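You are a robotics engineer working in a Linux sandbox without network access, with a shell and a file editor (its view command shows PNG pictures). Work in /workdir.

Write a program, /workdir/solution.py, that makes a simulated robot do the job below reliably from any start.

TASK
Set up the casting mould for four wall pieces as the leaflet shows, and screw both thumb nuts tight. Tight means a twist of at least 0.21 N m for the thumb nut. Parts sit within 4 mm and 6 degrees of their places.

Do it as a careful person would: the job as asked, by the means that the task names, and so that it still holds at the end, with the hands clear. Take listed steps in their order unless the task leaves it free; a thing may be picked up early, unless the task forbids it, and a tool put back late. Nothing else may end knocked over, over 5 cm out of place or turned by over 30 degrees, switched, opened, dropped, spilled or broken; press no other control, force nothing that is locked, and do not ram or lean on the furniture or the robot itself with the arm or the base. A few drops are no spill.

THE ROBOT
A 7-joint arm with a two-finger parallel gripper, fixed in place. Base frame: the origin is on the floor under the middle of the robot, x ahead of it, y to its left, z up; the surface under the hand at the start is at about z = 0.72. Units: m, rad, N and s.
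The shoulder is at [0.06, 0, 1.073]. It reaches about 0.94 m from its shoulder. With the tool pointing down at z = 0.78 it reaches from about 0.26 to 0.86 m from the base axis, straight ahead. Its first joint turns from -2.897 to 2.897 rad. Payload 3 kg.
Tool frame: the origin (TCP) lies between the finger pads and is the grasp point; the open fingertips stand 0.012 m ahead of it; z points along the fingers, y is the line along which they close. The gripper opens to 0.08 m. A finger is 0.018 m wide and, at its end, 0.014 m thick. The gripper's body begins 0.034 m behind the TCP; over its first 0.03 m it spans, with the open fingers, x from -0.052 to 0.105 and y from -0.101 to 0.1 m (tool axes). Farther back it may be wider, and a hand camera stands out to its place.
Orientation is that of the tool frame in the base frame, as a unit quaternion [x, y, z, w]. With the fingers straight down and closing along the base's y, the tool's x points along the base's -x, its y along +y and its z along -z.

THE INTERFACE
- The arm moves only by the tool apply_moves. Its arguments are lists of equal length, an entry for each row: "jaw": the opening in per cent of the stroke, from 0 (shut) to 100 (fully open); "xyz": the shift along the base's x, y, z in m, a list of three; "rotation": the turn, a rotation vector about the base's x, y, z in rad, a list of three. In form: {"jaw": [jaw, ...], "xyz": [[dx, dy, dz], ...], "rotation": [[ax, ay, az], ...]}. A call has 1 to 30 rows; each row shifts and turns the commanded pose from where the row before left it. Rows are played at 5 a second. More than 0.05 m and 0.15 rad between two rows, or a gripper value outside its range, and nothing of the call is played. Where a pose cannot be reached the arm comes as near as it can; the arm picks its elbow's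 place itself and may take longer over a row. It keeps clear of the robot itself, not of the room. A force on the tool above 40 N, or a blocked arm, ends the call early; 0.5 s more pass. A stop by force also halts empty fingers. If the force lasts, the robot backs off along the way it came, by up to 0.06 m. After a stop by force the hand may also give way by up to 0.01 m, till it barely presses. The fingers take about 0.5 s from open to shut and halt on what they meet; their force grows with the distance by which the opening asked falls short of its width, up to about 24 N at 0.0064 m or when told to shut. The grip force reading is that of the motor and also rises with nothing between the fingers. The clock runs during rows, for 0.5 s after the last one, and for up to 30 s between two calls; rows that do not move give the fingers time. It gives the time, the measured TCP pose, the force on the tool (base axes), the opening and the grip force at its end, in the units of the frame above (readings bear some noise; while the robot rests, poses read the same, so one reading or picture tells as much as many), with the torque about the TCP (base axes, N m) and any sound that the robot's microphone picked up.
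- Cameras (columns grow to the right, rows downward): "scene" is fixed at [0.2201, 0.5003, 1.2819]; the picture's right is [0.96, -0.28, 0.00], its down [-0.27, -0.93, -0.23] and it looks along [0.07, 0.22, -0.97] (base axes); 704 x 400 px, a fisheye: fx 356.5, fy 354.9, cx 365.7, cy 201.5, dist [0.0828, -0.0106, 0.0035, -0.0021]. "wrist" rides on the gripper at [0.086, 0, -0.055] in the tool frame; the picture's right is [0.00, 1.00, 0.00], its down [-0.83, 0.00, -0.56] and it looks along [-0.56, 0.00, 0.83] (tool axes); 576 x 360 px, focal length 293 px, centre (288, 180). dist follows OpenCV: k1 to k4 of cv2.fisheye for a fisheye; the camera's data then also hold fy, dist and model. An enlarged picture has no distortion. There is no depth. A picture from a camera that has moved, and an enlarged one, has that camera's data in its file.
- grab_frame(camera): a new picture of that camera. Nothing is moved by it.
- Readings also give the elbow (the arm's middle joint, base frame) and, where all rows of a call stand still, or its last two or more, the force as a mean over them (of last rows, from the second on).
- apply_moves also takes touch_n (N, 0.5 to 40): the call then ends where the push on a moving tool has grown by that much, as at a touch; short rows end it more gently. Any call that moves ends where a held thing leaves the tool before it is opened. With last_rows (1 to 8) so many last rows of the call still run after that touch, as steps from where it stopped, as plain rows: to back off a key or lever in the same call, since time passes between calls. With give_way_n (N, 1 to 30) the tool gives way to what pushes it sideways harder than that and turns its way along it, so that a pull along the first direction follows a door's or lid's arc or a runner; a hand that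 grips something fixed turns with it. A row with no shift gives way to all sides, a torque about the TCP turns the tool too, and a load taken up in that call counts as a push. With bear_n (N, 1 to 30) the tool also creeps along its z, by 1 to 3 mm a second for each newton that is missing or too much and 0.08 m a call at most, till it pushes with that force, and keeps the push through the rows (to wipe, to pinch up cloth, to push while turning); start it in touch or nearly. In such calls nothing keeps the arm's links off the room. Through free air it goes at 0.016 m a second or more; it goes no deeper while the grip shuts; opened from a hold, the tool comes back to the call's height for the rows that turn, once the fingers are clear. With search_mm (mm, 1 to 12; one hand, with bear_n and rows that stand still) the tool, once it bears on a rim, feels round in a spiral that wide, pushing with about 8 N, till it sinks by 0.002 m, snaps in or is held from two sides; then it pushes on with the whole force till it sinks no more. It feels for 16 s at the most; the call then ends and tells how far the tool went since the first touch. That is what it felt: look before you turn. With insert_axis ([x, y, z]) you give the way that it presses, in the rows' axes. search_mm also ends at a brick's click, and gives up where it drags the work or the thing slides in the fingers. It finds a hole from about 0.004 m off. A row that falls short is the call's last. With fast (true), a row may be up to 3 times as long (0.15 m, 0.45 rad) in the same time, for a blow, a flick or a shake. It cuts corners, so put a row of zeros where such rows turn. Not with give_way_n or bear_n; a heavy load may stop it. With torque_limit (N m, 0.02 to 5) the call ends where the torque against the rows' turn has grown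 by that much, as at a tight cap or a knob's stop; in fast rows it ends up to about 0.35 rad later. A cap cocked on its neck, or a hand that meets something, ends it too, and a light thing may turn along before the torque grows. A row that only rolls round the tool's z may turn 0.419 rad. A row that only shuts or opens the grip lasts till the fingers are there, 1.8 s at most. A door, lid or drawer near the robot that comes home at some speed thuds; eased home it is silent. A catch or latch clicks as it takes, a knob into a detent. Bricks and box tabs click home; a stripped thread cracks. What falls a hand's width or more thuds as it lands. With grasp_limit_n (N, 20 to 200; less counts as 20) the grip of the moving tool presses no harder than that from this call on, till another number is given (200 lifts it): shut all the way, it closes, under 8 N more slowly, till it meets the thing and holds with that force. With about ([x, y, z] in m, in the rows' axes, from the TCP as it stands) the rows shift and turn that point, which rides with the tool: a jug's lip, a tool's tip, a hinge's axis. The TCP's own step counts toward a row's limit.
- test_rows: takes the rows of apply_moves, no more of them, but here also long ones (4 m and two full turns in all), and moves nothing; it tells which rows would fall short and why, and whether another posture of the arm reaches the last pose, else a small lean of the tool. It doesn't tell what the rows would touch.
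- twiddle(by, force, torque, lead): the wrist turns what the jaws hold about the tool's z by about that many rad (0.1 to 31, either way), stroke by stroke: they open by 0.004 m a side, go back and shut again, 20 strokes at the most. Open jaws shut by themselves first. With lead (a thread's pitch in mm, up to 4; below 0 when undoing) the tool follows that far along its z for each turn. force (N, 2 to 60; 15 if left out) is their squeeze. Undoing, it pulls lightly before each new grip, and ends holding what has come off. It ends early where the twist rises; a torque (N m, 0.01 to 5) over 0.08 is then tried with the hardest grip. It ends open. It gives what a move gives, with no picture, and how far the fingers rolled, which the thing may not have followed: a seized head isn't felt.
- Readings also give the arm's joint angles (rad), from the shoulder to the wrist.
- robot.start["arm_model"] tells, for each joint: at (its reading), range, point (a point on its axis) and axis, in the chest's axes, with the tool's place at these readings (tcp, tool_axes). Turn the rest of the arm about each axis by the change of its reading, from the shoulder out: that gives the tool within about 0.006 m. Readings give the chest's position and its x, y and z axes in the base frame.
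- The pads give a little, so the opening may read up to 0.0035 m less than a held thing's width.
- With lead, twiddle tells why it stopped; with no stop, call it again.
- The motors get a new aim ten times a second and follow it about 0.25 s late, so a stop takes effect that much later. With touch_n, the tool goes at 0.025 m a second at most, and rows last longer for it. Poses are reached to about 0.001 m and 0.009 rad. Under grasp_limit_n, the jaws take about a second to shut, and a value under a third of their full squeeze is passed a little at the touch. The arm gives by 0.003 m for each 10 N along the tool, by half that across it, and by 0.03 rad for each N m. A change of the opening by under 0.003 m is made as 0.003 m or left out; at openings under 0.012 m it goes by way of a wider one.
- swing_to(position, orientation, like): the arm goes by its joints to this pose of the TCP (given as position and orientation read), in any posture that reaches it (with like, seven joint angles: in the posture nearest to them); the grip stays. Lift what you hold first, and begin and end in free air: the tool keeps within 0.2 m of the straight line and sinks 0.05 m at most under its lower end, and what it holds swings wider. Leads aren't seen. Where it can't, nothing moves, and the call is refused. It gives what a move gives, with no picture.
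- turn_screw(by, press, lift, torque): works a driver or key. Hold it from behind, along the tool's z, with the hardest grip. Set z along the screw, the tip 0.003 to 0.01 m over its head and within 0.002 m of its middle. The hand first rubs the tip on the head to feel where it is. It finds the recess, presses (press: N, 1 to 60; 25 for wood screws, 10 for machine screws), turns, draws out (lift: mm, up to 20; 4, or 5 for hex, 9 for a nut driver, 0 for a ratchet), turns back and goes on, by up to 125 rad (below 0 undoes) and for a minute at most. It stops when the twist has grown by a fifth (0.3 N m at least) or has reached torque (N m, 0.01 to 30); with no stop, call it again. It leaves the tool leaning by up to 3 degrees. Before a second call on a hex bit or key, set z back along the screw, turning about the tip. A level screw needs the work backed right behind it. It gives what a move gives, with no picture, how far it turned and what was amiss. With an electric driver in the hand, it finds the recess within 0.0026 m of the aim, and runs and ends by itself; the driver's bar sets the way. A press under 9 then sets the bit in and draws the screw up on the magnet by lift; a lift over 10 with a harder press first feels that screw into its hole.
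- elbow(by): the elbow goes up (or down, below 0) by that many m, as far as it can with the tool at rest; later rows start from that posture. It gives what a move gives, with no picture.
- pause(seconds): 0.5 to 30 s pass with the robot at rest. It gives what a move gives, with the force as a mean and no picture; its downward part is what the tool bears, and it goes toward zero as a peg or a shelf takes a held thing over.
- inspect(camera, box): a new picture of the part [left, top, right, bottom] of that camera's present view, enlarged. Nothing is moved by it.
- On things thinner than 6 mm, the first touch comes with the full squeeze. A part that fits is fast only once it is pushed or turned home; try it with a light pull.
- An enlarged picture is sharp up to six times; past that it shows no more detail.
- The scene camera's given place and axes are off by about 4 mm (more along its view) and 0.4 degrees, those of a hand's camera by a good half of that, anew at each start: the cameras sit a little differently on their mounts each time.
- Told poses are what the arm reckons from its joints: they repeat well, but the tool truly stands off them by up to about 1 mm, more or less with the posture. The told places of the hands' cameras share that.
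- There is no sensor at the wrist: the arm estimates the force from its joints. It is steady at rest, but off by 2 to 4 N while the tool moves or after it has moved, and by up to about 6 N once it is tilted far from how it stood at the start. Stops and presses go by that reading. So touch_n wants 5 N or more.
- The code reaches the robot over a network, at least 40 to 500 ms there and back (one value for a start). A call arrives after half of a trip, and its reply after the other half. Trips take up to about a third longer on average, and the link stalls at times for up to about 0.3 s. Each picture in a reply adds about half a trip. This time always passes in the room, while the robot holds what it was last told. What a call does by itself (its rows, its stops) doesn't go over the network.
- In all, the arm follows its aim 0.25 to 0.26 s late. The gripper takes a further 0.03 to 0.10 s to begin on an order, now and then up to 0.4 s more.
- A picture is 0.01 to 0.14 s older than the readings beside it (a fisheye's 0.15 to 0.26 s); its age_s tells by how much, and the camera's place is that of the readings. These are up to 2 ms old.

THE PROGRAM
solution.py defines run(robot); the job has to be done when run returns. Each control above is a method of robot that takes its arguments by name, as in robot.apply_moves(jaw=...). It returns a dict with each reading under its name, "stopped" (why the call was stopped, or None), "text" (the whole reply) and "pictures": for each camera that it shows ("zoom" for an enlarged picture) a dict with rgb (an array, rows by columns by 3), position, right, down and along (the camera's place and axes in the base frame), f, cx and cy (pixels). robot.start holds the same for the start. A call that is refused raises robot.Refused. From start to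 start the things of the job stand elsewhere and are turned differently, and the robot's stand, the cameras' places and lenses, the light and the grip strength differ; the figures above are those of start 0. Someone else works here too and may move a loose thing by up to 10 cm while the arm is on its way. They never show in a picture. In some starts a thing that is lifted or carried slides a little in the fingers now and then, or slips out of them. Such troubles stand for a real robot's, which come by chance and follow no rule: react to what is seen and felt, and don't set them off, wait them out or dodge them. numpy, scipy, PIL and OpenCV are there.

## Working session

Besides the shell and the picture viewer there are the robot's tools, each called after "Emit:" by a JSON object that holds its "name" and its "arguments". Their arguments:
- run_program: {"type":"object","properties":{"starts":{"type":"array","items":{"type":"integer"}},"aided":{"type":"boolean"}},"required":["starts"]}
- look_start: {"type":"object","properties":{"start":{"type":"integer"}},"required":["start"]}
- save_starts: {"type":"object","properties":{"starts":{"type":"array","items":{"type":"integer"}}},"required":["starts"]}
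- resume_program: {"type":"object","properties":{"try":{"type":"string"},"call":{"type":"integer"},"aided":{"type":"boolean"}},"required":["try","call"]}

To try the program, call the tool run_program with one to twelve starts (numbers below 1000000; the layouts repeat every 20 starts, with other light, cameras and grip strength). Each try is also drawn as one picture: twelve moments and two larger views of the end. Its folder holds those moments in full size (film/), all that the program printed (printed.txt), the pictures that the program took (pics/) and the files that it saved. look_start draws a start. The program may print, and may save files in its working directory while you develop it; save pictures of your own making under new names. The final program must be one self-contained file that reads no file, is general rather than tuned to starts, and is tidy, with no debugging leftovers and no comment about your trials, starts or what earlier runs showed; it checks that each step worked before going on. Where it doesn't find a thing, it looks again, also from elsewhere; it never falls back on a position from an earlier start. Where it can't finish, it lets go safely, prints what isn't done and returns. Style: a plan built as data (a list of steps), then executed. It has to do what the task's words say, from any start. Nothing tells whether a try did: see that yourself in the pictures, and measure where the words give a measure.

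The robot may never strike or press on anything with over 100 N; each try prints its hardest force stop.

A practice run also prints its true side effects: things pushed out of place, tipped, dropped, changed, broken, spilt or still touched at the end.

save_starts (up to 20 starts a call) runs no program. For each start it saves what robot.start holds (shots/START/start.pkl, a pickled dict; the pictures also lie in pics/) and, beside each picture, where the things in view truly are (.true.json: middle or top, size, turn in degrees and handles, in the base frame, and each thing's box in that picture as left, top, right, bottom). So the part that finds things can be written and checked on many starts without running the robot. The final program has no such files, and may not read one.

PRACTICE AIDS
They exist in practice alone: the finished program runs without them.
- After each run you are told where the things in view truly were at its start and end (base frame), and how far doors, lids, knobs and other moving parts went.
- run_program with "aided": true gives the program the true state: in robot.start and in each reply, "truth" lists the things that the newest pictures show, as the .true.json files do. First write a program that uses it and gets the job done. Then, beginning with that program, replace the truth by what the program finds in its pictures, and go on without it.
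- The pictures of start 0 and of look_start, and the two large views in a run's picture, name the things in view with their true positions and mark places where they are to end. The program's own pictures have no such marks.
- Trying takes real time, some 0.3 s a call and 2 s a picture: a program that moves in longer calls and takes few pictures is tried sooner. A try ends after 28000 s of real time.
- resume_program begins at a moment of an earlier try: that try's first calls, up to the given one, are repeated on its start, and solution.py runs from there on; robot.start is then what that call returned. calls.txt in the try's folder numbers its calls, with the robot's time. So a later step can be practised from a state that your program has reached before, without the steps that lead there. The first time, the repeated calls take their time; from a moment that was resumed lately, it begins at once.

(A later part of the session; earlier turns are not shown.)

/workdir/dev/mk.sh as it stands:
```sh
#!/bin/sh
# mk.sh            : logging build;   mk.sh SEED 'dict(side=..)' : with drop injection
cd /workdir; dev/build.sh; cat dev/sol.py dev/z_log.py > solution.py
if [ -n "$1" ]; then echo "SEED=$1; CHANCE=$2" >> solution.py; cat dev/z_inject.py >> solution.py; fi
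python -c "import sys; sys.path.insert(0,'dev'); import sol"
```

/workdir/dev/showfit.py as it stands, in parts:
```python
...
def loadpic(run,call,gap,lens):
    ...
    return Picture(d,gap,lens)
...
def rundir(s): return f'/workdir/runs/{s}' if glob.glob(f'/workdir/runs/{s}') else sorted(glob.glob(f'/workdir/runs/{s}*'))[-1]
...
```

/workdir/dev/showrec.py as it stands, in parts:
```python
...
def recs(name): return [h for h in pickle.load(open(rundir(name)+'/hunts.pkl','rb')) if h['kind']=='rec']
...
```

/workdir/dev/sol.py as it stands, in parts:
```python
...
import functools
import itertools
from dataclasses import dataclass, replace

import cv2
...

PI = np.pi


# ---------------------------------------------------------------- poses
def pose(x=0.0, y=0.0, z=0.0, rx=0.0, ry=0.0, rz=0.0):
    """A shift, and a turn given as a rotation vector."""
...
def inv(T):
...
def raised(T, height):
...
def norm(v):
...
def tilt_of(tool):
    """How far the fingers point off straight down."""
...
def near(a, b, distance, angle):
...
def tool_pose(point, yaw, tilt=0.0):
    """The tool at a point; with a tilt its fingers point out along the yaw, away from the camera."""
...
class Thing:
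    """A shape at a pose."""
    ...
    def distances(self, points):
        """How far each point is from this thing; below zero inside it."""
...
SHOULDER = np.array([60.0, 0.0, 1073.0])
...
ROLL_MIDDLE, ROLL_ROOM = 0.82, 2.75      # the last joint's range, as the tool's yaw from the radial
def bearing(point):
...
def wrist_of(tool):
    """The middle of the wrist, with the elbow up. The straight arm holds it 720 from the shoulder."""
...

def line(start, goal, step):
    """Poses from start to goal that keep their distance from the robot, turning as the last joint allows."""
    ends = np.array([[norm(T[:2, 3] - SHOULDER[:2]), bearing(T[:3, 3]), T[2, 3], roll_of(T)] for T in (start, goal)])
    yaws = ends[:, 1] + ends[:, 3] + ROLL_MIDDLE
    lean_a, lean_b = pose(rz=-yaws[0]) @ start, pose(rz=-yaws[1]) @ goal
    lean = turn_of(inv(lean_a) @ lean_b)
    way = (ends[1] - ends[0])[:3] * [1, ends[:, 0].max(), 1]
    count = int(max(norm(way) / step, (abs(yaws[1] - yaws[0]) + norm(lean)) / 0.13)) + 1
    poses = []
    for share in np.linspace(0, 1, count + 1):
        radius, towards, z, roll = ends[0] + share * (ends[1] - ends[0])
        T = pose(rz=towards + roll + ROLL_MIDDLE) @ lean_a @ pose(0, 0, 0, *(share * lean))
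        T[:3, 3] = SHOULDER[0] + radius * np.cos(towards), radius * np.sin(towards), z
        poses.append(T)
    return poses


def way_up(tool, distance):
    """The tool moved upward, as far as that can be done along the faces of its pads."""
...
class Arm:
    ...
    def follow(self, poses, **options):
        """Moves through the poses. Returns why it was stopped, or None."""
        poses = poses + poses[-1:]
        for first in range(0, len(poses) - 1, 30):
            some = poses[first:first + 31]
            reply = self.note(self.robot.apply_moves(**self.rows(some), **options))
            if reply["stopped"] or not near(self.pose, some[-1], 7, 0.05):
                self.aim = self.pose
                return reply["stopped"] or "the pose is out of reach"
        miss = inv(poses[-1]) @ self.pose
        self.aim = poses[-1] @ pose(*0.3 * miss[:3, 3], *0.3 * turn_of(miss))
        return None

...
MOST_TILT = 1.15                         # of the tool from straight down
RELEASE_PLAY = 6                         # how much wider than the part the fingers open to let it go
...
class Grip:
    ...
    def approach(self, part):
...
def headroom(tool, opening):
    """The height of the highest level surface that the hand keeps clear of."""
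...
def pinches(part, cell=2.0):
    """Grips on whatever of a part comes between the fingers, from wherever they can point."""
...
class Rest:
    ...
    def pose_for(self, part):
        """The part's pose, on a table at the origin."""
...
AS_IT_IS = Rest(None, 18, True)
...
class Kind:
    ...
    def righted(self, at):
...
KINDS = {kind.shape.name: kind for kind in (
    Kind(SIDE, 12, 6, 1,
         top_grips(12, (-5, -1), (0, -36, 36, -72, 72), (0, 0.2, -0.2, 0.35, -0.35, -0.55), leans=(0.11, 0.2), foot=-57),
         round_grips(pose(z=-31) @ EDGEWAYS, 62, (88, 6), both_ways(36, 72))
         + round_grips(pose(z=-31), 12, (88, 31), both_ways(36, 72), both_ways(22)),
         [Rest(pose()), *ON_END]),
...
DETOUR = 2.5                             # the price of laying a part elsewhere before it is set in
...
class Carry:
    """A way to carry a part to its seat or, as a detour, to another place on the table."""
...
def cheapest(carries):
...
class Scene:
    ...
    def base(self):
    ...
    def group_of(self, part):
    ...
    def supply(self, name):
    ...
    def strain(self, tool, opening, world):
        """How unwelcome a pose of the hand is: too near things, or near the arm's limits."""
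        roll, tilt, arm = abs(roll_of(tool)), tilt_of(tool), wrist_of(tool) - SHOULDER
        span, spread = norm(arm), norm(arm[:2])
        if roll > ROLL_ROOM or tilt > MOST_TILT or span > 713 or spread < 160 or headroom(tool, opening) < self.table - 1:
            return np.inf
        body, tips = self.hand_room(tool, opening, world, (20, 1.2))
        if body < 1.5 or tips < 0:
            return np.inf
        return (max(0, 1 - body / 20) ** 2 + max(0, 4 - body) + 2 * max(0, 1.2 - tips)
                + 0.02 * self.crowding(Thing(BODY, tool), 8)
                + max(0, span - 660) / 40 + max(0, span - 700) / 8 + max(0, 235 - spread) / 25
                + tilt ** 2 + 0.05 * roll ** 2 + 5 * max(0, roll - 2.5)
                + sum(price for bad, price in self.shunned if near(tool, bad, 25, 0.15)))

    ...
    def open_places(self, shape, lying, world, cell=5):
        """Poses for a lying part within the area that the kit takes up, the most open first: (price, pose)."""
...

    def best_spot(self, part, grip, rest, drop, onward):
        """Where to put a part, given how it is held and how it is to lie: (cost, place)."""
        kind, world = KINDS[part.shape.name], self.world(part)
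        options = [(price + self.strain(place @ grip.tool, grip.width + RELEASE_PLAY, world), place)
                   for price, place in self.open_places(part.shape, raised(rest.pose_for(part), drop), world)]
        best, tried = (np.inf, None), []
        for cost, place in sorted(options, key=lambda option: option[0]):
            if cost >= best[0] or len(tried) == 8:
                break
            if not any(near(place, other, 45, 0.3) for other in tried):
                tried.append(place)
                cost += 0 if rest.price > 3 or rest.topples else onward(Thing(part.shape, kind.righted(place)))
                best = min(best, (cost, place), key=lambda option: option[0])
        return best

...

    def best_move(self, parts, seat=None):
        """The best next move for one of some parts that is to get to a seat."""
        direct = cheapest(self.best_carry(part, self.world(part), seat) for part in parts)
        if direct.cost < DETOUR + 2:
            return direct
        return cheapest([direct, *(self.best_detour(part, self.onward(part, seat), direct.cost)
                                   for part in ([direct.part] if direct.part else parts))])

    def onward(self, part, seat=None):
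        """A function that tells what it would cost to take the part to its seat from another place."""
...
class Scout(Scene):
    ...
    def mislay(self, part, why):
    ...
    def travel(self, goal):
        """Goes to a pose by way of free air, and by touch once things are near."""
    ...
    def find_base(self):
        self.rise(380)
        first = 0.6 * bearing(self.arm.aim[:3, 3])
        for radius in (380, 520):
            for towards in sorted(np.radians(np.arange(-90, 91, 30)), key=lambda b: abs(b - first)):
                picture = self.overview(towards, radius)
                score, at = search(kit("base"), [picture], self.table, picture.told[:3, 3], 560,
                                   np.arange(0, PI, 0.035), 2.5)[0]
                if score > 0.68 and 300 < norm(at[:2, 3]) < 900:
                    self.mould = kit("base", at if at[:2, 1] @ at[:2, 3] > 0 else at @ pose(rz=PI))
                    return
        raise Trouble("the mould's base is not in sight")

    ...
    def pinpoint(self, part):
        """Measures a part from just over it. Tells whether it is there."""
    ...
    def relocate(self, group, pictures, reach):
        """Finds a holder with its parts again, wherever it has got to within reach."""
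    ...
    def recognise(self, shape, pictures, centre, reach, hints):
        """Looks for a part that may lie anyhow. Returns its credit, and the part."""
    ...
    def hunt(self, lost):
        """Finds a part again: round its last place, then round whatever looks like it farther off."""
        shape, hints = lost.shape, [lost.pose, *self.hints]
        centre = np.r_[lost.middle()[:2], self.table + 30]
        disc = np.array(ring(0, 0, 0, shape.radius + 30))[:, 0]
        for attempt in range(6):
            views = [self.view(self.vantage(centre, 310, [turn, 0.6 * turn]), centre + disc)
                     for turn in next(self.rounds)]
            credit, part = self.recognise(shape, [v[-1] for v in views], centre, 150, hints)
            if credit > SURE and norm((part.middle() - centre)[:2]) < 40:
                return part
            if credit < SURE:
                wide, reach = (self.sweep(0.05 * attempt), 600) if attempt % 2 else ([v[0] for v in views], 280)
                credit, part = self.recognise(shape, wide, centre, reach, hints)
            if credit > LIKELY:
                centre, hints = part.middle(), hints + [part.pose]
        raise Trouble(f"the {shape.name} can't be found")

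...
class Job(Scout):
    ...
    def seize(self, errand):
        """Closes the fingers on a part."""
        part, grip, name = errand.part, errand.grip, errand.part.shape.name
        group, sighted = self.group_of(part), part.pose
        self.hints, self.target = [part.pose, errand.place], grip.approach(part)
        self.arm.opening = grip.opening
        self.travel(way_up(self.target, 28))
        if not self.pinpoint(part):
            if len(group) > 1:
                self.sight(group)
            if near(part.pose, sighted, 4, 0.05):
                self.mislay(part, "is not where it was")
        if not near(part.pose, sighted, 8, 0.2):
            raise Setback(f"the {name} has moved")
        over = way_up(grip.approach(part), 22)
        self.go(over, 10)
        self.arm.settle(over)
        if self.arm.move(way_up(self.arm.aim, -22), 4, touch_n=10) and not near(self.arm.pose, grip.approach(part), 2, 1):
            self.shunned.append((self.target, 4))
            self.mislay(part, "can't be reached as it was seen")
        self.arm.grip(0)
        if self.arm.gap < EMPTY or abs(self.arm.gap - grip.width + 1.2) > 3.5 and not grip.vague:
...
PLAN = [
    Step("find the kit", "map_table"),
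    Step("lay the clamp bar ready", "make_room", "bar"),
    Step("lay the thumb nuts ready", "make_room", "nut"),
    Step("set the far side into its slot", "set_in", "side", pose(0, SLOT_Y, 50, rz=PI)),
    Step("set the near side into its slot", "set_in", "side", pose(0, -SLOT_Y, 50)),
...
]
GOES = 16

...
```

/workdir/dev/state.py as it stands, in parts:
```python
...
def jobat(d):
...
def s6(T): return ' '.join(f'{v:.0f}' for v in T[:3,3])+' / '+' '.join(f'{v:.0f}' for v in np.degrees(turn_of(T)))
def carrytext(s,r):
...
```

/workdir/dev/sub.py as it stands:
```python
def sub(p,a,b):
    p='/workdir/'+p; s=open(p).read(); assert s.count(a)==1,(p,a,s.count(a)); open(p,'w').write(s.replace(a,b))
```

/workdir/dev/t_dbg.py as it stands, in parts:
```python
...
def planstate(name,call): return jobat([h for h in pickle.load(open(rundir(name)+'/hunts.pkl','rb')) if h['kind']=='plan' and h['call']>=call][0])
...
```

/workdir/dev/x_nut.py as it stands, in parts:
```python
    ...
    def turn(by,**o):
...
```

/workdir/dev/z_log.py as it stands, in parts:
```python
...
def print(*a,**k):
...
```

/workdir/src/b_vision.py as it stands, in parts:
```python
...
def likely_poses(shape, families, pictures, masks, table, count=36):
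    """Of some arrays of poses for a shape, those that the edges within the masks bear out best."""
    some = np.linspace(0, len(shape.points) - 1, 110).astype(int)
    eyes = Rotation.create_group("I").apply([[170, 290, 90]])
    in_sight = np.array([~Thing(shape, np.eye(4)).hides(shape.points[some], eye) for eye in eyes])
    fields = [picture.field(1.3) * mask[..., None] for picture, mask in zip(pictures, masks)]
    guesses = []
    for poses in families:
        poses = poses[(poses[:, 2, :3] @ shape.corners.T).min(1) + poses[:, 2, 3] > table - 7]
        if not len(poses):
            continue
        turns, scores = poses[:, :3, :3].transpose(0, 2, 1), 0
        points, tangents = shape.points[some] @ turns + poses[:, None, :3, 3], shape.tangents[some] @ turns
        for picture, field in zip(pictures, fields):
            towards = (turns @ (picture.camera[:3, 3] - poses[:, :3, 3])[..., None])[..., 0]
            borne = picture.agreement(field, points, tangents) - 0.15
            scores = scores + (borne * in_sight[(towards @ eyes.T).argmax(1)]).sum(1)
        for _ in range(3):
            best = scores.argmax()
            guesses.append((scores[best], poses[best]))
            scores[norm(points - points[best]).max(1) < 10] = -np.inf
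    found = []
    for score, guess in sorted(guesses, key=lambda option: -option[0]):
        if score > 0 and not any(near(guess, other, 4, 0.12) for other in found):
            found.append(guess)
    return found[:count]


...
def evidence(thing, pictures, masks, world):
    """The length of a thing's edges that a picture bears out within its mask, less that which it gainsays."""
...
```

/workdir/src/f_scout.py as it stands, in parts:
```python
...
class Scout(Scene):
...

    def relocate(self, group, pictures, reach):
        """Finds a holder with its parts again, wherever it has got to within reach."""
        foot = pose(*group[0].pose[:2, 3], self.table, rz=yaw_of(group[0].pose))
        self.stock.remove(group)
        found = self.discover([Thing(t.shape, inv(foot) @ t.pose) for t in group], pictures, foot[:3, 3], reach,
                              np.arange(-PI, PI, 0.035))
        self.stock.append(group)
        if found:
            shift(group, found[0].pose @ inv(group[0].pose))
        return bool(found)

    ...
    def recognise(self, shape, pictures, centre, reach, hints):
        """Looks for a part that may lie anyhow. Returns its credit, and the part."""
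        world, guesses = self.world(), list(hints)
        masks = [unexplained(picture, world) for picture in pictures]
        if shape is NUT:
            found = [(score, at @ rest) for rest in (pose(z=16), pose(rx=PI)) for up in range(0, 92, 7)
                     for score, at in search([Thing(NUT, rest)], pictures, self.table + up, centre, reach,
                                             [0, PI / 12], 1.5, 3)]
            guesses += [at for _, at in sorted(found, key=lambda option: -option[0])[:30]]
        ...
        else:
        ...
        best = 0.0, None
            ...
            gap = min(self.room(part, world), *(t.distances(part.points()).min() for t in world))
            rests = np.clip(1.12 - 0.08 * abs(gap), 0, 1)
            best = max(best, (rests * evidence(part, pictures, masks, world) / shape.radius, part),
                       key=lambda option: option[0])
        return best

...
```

```bash
cd /workdir/dev; cat > e.py <<'E'
from sub import sub
V='src/b_vision.py'; S='src/f_scout.py'; C='src/c_arm.py'; E='src/e_scene.py'; J='src/g_job.py'
sub(S,'''            rests = np.clip(1.12 - 0.08 * abs(gap), 0, 1)
            best = max(best, (rests * evidence(part, pictures, masks, world) / shape.radius, part),
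                       key=lambda option: option[0])
''','''            weight = np.clip(1.12 - 0.08 * abs(gap), 0, 1) / shape.radius
            credit = weight * evidence(part, pictures, masks, world)
            if credit > best[0]:                       # a grained surface bears out a wrong pose just as well
                beside = [Thing(shape, part.pose @ pose(a, a, a)) for a in (-4, 4)]
                credit -= weight * max(0, np.mean([evidence(t, pictures, masks, world) for t in beside]))
                best = max(best, (credit, part), key=lambda option: option[0])
''')
E
python e.py && ./build.sh && (python t_rec.py nut 024_start122:426,455,494,504 024_start114 024_start121:439,516,546,555 > /tmp/a.txt &  (python t_rec.py cage 024_start120; python t_rec.py plate 024_start117 024_start122; python t_rec.py bar 024_start117 024_start114;  python t_rec.py side 024_start120 024_start121) > /tmp/b.txt; wait); cat /tmp/a.txt /tmp/b.txt
```

```text
122 426 150 old 0.00 none | new 5.89 549 533 z 14.3 up [ 0.11  0.99 -0.  ] 4s
122 426 280 old 0.00 none | new 6.43 548 534 z 14.2 up [ 0.03  1.   -0.01] 7s
122 455 600 old 0.00 none | new 3.97 88 862 z 13.8 up [-0.01  1.    0.08] 32s
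122 494 600 old 1.63 1051 -108 z  0.1 up [-0.07 -0.05 -1.  ] | new 4.56 548 533 z 14.4 up [ 0.03  1.   -0.02] 33s
122 504 150 old 2.79 1064 -165 z 15.7 up [ 0.05 -0.06  1.  ] | new 1.13 991 -130 z  2.9 up [-0.01 -0.03 -1.  ] 2s
114 403 150 old 7.37 615 -168 z 16.5 up [ 0.01 -0.    1.  ] | new 7.37 615 -168 z 16.5 up [ 0.01 -0.    1.  ] 4s
114 412 150 old 8.27 615 -168 z 16.1 up [ 0.01 -0.    1.  ] | new 8.27 615 -168 z 16.1 up [ 0.01 -0.    1.  ] 4s
114 466 150 old 7.89 354 -105 z 16.7 up [0. 0. 1.] | new 7.89 354 -105 z 16.7 up [0. 0. 1.] 4s
121 439 150 old 5.06 423 361 z  0.7 up [-0. -0. -1.] | new 5.06 423 361 z  0.7 up [-0. -0. -1.] 3s
121 516 150 old 0.00 none | new 5.87 272 401 z 15.8 up [ 0.03  1.   -0.  ] 4s
121 516 280 old 0.34 265 406 z  1.1 up [-0.08  0.02 -1.  ] | new 5.49 273 401 z 15.7 up [ 0.01  1.   -0.01] 6s
121 546 150 old 0.00 none | new 4.03 325 453 z 15.2 up [ 0.06  1.   -0.  ] 5s
121 546 280 old 0.00 none | new 5.87 325 454 z 14.8 up [ 0.02  1.   -0.01] 7s
121 555 150 old 0.00 none | new 1.37 322 451 z 14.7 up [-0.02  1.   -0.01] 5s
120 242 150 old 3.78 706 212 z 68.1 up [-0. -0.  1.] | new 3.97 706 212 z 68.3 up [-0.   -0.01  1.  ] 8s
120 287 150 old 1.77 663 251 z 66.3 up [0.   0.69 0.72] | new 3.41 663 251 z 66.1 up [0.01 0.7  0.71] 6s
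120 313 150 old 3.71 303 426 z  1.2 up [-0.01 -0.01 -1.  ] | new 2.99 303 426 z  0.2 up [-0.   -0.01 -1.  ] 8s
120 322 150 old 3.93 303 426 z  1.3 up [-0.    0.01 -1.  ] | new 2.98 303 426 z -0.5 up [-0.  0. -1.] 8s
120 345 150 old 1.55 469 138 z  7.3 up [ 0.   -0.99 -0.15] | new 4.71 469 139 z  7.1 up [ 0.   -0.97 -0.23] 7s
120 354 150 old 2.15 469 138 z  7.2 up [-0.   -0.99 -0.15] | new 4.93 469 139 z  6.8 up [-0.   -0.97 -0.23] 8s
117 164 150 old 3.43 522 -97 z 55.4 up [0. 0. 1.] | new 3.43 522 -97 z 55.4 up [0. 0. 1.] 8s
117 211 150 old 3.60 548 -62 z 55.3 up [ 0.   -0.01  1.  ] | new 3.60 548 -62 z 55.3 up [ 0.   -0.01  1.  ] 8s
122 111 150 old 3.88 175 566 z  5.3 up [ 0.   -0.02 -1.  ] | new 3.88 175 566 z  5.3 up [ 0.   -0.02 -1.  ] 9s
122 218 150 old 5.54 243 546 z 18.2 up [ 0.2  -0.97  0.14] | new 5.54 243 546 z 18.2 up [ 0.2  -0.97  0.14] 7s
122 227 150 old 5.54 243 546 z 18.2 up [ 0.2  -0.97  0.14] | new 5.54 243 546 z 18.2 up [ 0.2  -0.97  0.14] 7s
117 412 150 old 5.68 252 -208 z 12.0 up [-0.    0.01  1.  ] | new 5.68 252 -208 z 12.0 up [-0.    0.01  1.  ] 8s
114 362 150 old 5.60 346 56 z 11.7 up [-0.   -0.01  1.  ] | new 5.60 346 56 z 11.7 up [-0.   -0.01  1.  ] 9s
120 67 150 old 6.08 266 692 z 76.9 up [0. 0. 1.] | new 6.08 266 692 z 76.9 up [0. 0. 1.] 18s
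121 89 150 old 4.93 280 670 z 67.8 up [-0.  0.  1.] | new 4.93 280 670 z 67.8 up [-0.  0.  1.] 16s
```

```bash
cd /workdir/dev; cat > e.py <<'E'
from sub import sub
V='src/b_vision.py'; S='src/f_scout.py'; C='src/c_arm.py'; E='src/e_scene.py'; J='src/g_job.py'
sub(C,'''def line(start, goal, step):''','''def bend_of(tool):
    """About the angle of the wrist's middle joint, whose range ends at -0.58."""
    arm, upper, fore = wrist_of(tool) - SHOULDER, 326.6, 392.8
    cosine = (fore ** 2 + arm @ arm - upper ** 2) / (2 * fore * norm(arm))
    slope = np.arctan2(norm(arm[:2]), arm[2]) + np.arccos(np.clip(cosine, -1, 1)) + 0.21
    return np.arctan2(tool[:2, 2] @ arm[:2] / norm(arm[:2]), tool[2, 2]) % (2 * PI) - slope


def line(start, goal, step):''')
sub(E,'''        span, spread = norm(arm), norm(arm[:2])
        if roll > ROLL_ROOM or tilt > MOST_TILT or span > 713 or spread < 160 or headroom(tool, opening) < self.table - 1:
            return np.inf
''','''        span, spread, bend = norm(arm), norm(arm[:2]), bend_of(tool)
        if (roll > ROLL_ROOM or tilt > MOST_TILT or span > 713 or spread < 160 or bend < -0.5
                or headroom(tool, opening) < self.table - 1):
            return np.inf
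''')
sub(E,'''                + tilt ** 2 + 0.05 * roll ** 2 + 5 * max(0, roll - 2.5)
''','''                + tilt ** 2 + 0.05 * roll ** 2 + 5 * max(0, roll - 2.5) + 10 * max(0, -0.25 - bend)
''')
a=open('/workdir/'+E).read(); i=a.index('    def best_spot('); j=a.index('    def best_move(')
open('/workdir/'+E,'w').write(a[:i]+'''    def ways_to_lay(self, part, world, grips, rests, limit, held=False):
        """Grips that can bring a part to a rest, the likeliest first: (least cost, known cost, grip, rest, drop)."""
        lying, options, ways = {rest: rest.pose_for(part) for rest in rests}, [], []
        for grip in grips:
            tool = grip.approach(part)
            if tilt_of(tool) > MOST_TILT or headroom(tool, grip.opening) < self.table - 1:
                continue
            for rest in [AS_IT_IS] if grip.vague else rests:
                there = lying[rest] @ grip.tool
                if tilt_of(there) < MOST_TILT:
                    drop = max(0, -headroom(there, grip.width + RELEASE_PLAY))
                    if drop <= (50 if rest.topples else 0):
                        price = DETOUR + rest.price + 0.15 * drop + 2 * self.tumbles.count(rest)
                        least = price + grip.price + tilt_of(tool) ** 2 + tilt_of(there) ** 2
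                        options.append((least, price, grip, rest, drop))
        grip_cost = functools.cache(lambda grip: 0 if held else self.grip_cost(part, grip, world))
        for least, price, grip, rest, drop in sorted(options, key=first):
            if least > limit or len(ways) > 40 and least > min(ways, key=first)[0] + 2:
                break
            if grip_cost(grip) < np.inf:
                least += grip_cost(grip) - grip.price - tilt_of(grip.approach(part)) ** 2
                ways.append((least, price + grip_cost(grip), grip, rest, drop))
        return sorted(ways, key=first)

    def best_spot(self, part, grip, rest, drop, onward):
        """Where to put a part, given how it is held and how it is to lie: (cost, place)."""
        kind, world = KINDS[part.shape.name], self.world(part)
        options = [(price + self.strain(place @ grip.tool, grip.width + RELEASE_PLAY, world), place)
                   for price, place in self.open_places(part.shape, raised(rest.pose_for(part), drop), world)]
        best, tried = (np.inf, None), []
        for cost, place in sorted(options, key=first):
            if cost >= best[0] or len(tried) == (24 if rest is AS_IT_IS else 8):
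                break
            if not any(near(place, other, 45, 0.3) for other in tried):
                tried.append(place)
                there = Thing(part.shape, kind.righted(place))
                if rest is AS_IT_IS:
                    ways = self.ways_to_lay(there, world, kind.other_grips, kind.rests, 20)
                    cost += (ways[0][0] if ways else 20) / 4
                elif rest.price <= 3 and not rest.topples:
                    cost += onward(there)
                best = min(best, (cost, place), key=first)
        return best

    def best_detour(self, part, onward, limit, held_by=None):
        """A way to lay a part elsewhere for less than the limit; onward tells what it costs to take it from there."""
        kind = KINDS[part.shape.name]
        grips = [held_by] if held_by else kind.grips + kind.other_grips + (pinches(part) if limit == np.inf else [])
        ways = self.ways_to_lay(part, self.world(part), grips, [*kind.rests, AS_IT_IS], limit, bool(held_by))
        best, tried = Carry(limit), []
        for least, price, grip, rest, drop in ways:
            if least < best.cost - 1 and tried.count(rest) < 2 and len(tried) < 6:
                tried.append(rest)
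                cost, place = self.best_spot(part, grip, rest, drop, onward)
                best = cheapest([best, Carry(price + cost, part, grip, place, rest)])
        return best if best.part else Carry()

'''+a[j:])
sub('src/a_geometry.py','''PI = np.pi
''','''PI = np.pi
first = operator.itemgetter(0)           # options are tuples that begin with their cost or their merit
''')
sub('src/a_geometry.py','import itertools\n','import itertools\nimport operator\n')
sub(C,'''        for first in range(0, len(poses) - 1, 30):
            some = poses[first:first + 31]
''','''        for k in range(0, len(poses) - 1, 30):
            some = poses[k:k + 31]
''')
sub(S,'''        first = 0.6 * bearing(self.arm.aim[:3, 3])
''','''        likeliest = 0.6 * bearing(self.arm.aim[:3, 3])
''')
sub(S,'abs(b - first)','abs(b - likeliest)')
import glob
for f in glob.glob('/workdir/src/*.py'):
    s=open(f).read().replace('key=lambda option: option[0]','key=first').replace('key=lambda option: -option[0]','key=first, reverse=True'); open(f,'w').write(s)
sub(S,'''            credit, part = self.recognise(shape, [v[-1] for v in views], centre, 150, hints)
''','''            for group in list(self.stock):
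                if group[0].shape.name not in KINDS and group[0].distances([centre])[0] < 90:
                    self.relocate(group, [v[0] for v in views], 40)
            credit, part = self.recognise(shape, [v[-1] for v in views], centre, 150, hints)
''')
sub(J,'''        self.travel(way_up(self.target, 28))
        if not self.pinpoint(part):
''','''        try:
            self.travel(way_up(self.target, 28))
        except Setback:
            if len(group) == 1:
                self.mislay(part, "can't be come at as it was seen")
            raise
        if not self.pinpoint(part):
''')
sub(J,'GOES = 16','GOES = 24')
E
python e.py && ./build.sh && grep -n "first" ../src/*.py | grep -v "key=first" | cut -c1-170; python - <<'E'
import sys; sys.path.insert(0,'/workdir/dev')
from sol import *
print(bend_of(tool_pose((66.6,437.1,1006.7),0)), bend_of(tool_pose((390,470,872),bearing([390,470]),0.77)), bend_of(tool_pose((600,0,760),0,-0.6)))
E
python t_dbg.py 024_start118 291 plate; python t_dbg.py 024_start118 367 plate
```

```text
../src/a_geometry.py:21:first = operator.itemgetter(0)           # options are tuples that begin with their cost or their merit
../src/b_vision.py:156:    """Moves a group of things to the best pose of a grid round a pivot, given in its first member's frame.
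../src/d_grips.py:105:    entry: float                         # how far over its seat it first meets the mould
../src/e_scene.py:31:        self.area = None                 # points of the kit as it stood at first
../src/e_scene.py:122:        """Poses for a lying part within the area that the kit takes up, the most open first: (price, pose)."""
../src/e_scene.py:147:        """Grips that can bring a part to a rest, the likeliest first: (least cost, known cost, grip, rest, drop)."""
../src/f_scout.py:84:        """A pose from which the camera has the point in the middle of its free view; first choices come first."""
../src/f_scout.py:114:    # ---- the first look round
../src/g_job.py:21:        """The best move for the next part of a kind; parts that lie about come first."""
../src/g_job.py:30:        """The first carry that a chooser gives and that the arm can really make."""
0.8678415050187116 -0.5768749848548498 1.2594383383191072
part -278 -60 -15 / -89 -0 1 room -0.42483003044696943
1692 grips, 150 feasible
   0.8 -0 -11 -22 / 58 -58 76 58.8 70.8 tilt 0.25 [24.1  1.5]
   0.9 -0 -11 -25 / 69 69 -69 58.8 70.8 tilt 0.02 [15.4  3.6]
   0.9 -0 -11 -22 / 58 58 -76 58.8 70.8 tilt 0.25 [16.7  1.5]
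   0.9 -0 -11 -15 / 69 69 -69 58.8 70.8 tilt 0.02 [24.5  3.7]
   spot -0 -11 -25 / 69 69 -69 rest 18 0 3.0
   spot -0 -11 -22 / 58 -58 76 rest 18 0 3.3
plate 24.4 grip -0 -11 -25 / 69 69 -69 w 59 o 71 tilt 0.02 DETOUR -253 -77 -15 / -75 57 -58 topples 6.241506814956665
part -329 -59 -15 / 11 121 122 room 0.037701049767633776
1692 grips, 110 feasible
   0.8 0 11 -25 / -69 69 69 58.8 70.8 tilt 0.01 [20.   3.9]
   0.9 0 11 -22 / -58 58 76 58.8 70.8 tilt 0.25 [16.7  1.8]
   0.9 0 11 -22 / -58 -58 -76 58.8 70.8 tilt 0.25 [25.4  1.8]
   0.9 0 11 -15 / -69 69 69 58.8 70.8 tilt 0.01 [29.6  4. ]
   spot 0 11 -25 / -69 69 69 rest 18 0 4.0
   spot 0 11 -15 / -69 69 69 rest 18 0 3.6
plate 25.0 grip 0 11 -15 / -69 69 69 w 59 o 71 tilt 0.01 DETOUR -348 -63 -15 / 34 -107 -109 topples 6.385983228683472
```

```bash
cd /workdir/dev; cat > t_chain.py <<'E'
from t_dbg import *
job=planstate(sys.argv[1],int(sys.argv[2])); name=sys.argv[3]
seat=job.base@[s for s in PLAN if s.part==name and s.seat is not None][0].seat
part=[p for p in job.supply(name) if len(job.group_of(p))==1][0]
for _ in range(4):
    r=job.best_move([part],seat); print(carrytext(job,r))
    if not r.rest: break
    part.pose=KINDS[name].righted(r.place)
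E
cat > t_reloc.py <<'E'
from showrec import *
import time
for name in sys.argv[1:]:
  for h in recs(name):
    if h['reach']!=150: continue
    job=jobat(h); lens=Thing(None,h['lens']); pics=[loadpic(rundir(name),c-1,g,lens) for c,g in h['pics']]
    for group in list(job.stock):
        if group[0].shape.name not in KINDS and group[0].distances([h['centre']])[0]<90:
            a=group[0].pose; t=time.time(); ok=job.relocate(group,pics,40); print(name[-3:],h['call'],group[0].shape.name,len(group),ok,s6(inv(a)@group[0].pose),f'{time.time()-t:.0f}s',flush=True)
E
(python t_chain.py 024_start118 291 plate; python t_chain.py 024_start118 367 plate; python t_reloc.py 024_start123 024_start120 024_start117) > /tmp/a.txt 2>&1 & python t_reloc.py 024_start113 024_start112 024_start122 024_start121 > /tmp/b.txt 2>&1; wait; cat /tmp/a.txt /tmp/b.txt
```

```text
plate 24.4 grip -0 -11 -25 / 69 69 -69 w 59 o 71 tilt 0.02 DETOUR -253 -77 -15 / -75 57 -58 topples
plate 9.3 grip -0 -12 -18 / 47 47 -81 w 59 o 71 tilt 0.51 DETOUR -164 -84 29 / 0 0 -90
plate 2.2 grip 0 0 -3 / 0 -0 180 w 10 o 22 tilt 0.00
plate 25.0 grip 0 11 -15 / -69 69 69 w 59 o 71 tilt 0.01 DETOUR -348 -63 -15 / 34 -107 -109 topples
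plate 10.5 grip 0 12 -18 / -47 47 81 w 59 o 71 tilt 0.51 DETOUR -164 -84 29 / 0 -0 90
plate 2.2 grip 0 0 -3 / 0 -0 0 w 10 o 22 tilt 0.00
123 125 plate holder 5 True -0 -0 -0 / -0 -0 0 2s
123 321 cage holder 1 True -1 -0 0 / -0 -0 180 1s
123 350 cage holder 1 True -0 -0 0 / -0 -0 180 1s
123 371 cage holder 1 True -2 -3 -0 / -0 -0 178 1s
123 395 cage holder 1 True -3 -4 -0 / -0 0 -2 1s
120 67 side holder 2 True 1 0 -0 / 0 -0 -0 2s
120 242 cage holder 4 True -0 -0 -0 / -0 0 -180 3s
120 287 cage holder 3 True -0 -0 0 / -0 0 -0 1s
120 313 plate holder 1 True -0 0 -0 / -0 0 180 1s
117 164 plate holder 4 True 0 -0 0 / 0 -0 0 2s
117 211 plate holder 3 True -0 -0 0 / -0 -0 0 1s
117 362 cage holder 1 True 1 -0 -0 / -0 0 -0 1s
113 212 plate holder 1 True -0 -0 -0 / -0 -0 180 1s
113 258 cage holder 4 True -0 -0 0 / -0 0 -0 3s
113 302 cage holder 4 True 0 -0 0 / 0 0 -0 2s
113 683 cage holder 1 True 0 -1 -0 / -0 0 -0 1s
113 707 cage holder 1 True 0 -1 -0 / -0 0 0 1s
112 126 plate holder 5 True 0 0 -0 / 0 -0 -0 2s
112 229 side holder 1 True 1 0 -0 / 0 0 -0 2s
112 277 plate holder 2 True -0 1 0 / 0 -0 0 1s
112 277 side holder 1 True 1 0 -0 / 0 -0 -0 2s
112 286 side holder 1 True 0 0 -0 / 0 -0 -0 2s
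112 314 plate holder 2 True 0 1 0 / 0 0 0 1s
112 339 plate holder 2 True 0 1 0 / -0 -0 0 1s
122 111 plate holder 5 True 0 -0 0 / -0 -0 -0 2s
122 218 plate holder 1 True 0 -0 0 / 0 0 0 1s
122 227 plate holder 1 True 0 -0 0 / 0 0 0 1s
122 227 side holder 1 True 1 0 -0 / 0 -0 -0 2s
122 293 cage holder 4 True 0 -0 -0 / 0 -0 180 2s
Traceback (most recent call last):
  File "/workdir/dev/t_reloc.py", line 6, in <module>
    job=jobat(h); lens=Thing(None,h['lens']); pics=[loadpic(rundir(name),c-1,g,lens) for c,g in h['pics']]
                                                    ~~~~~~~^^^^^^^^^^^^^^^^^^^^^^^^^
  File "/workdir/dev/showfit.py", line 8, in loadpic
    f=files[calls.index(call)]; d=json.load(open(f[:-4]+'.json')); d['rgb']=np.array(Image.open(f).convert('RGB'))
            ~~~~~~~~~~~^^^^^^
ValueError: 495 is not in list
```

```bash
cd /workdir/dev; cat > e.py <<'E'
from sub import sub
S='src/f_scout.py'
sub(S,'''    def relocate(self, group, pictures, reach):
        """Finds a holder with its parts again, wherever it has got to within reach."""
''','''    def relocate(self, group, pictures, reach, turn=PI):
        """Finds a holder with its parts again, wherever it has got to within a reach and a turn."""
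''')
sub(S,'np.arange(-PI, PI, 0.035))\n        self.stock.append','np.arange(-turn, turn, 0.035))\n        self.stock.append')
sub(S,'''            for group in list(self.stock):
                if group[0].shape.name not in KINDS and group[0].distances([centre])[0] < 90:
                    self.relocate(group, [v[0] for v in views], 40)
''','''            for group in list(self.stock):             # a holder that stands close by may have been jogged
                if group[0].shape.name not in KINDS and group[0].distances([centre])[0] < 90:
                    self.relocate(group, [v[0] for v in views], 30, 0.35)
''')
E
python e.py && ./mk.sh 3 'dict(side=.2,plate=.12,cage=.25,bar=.3,nut=.3)'
```

```text
(no output)
```

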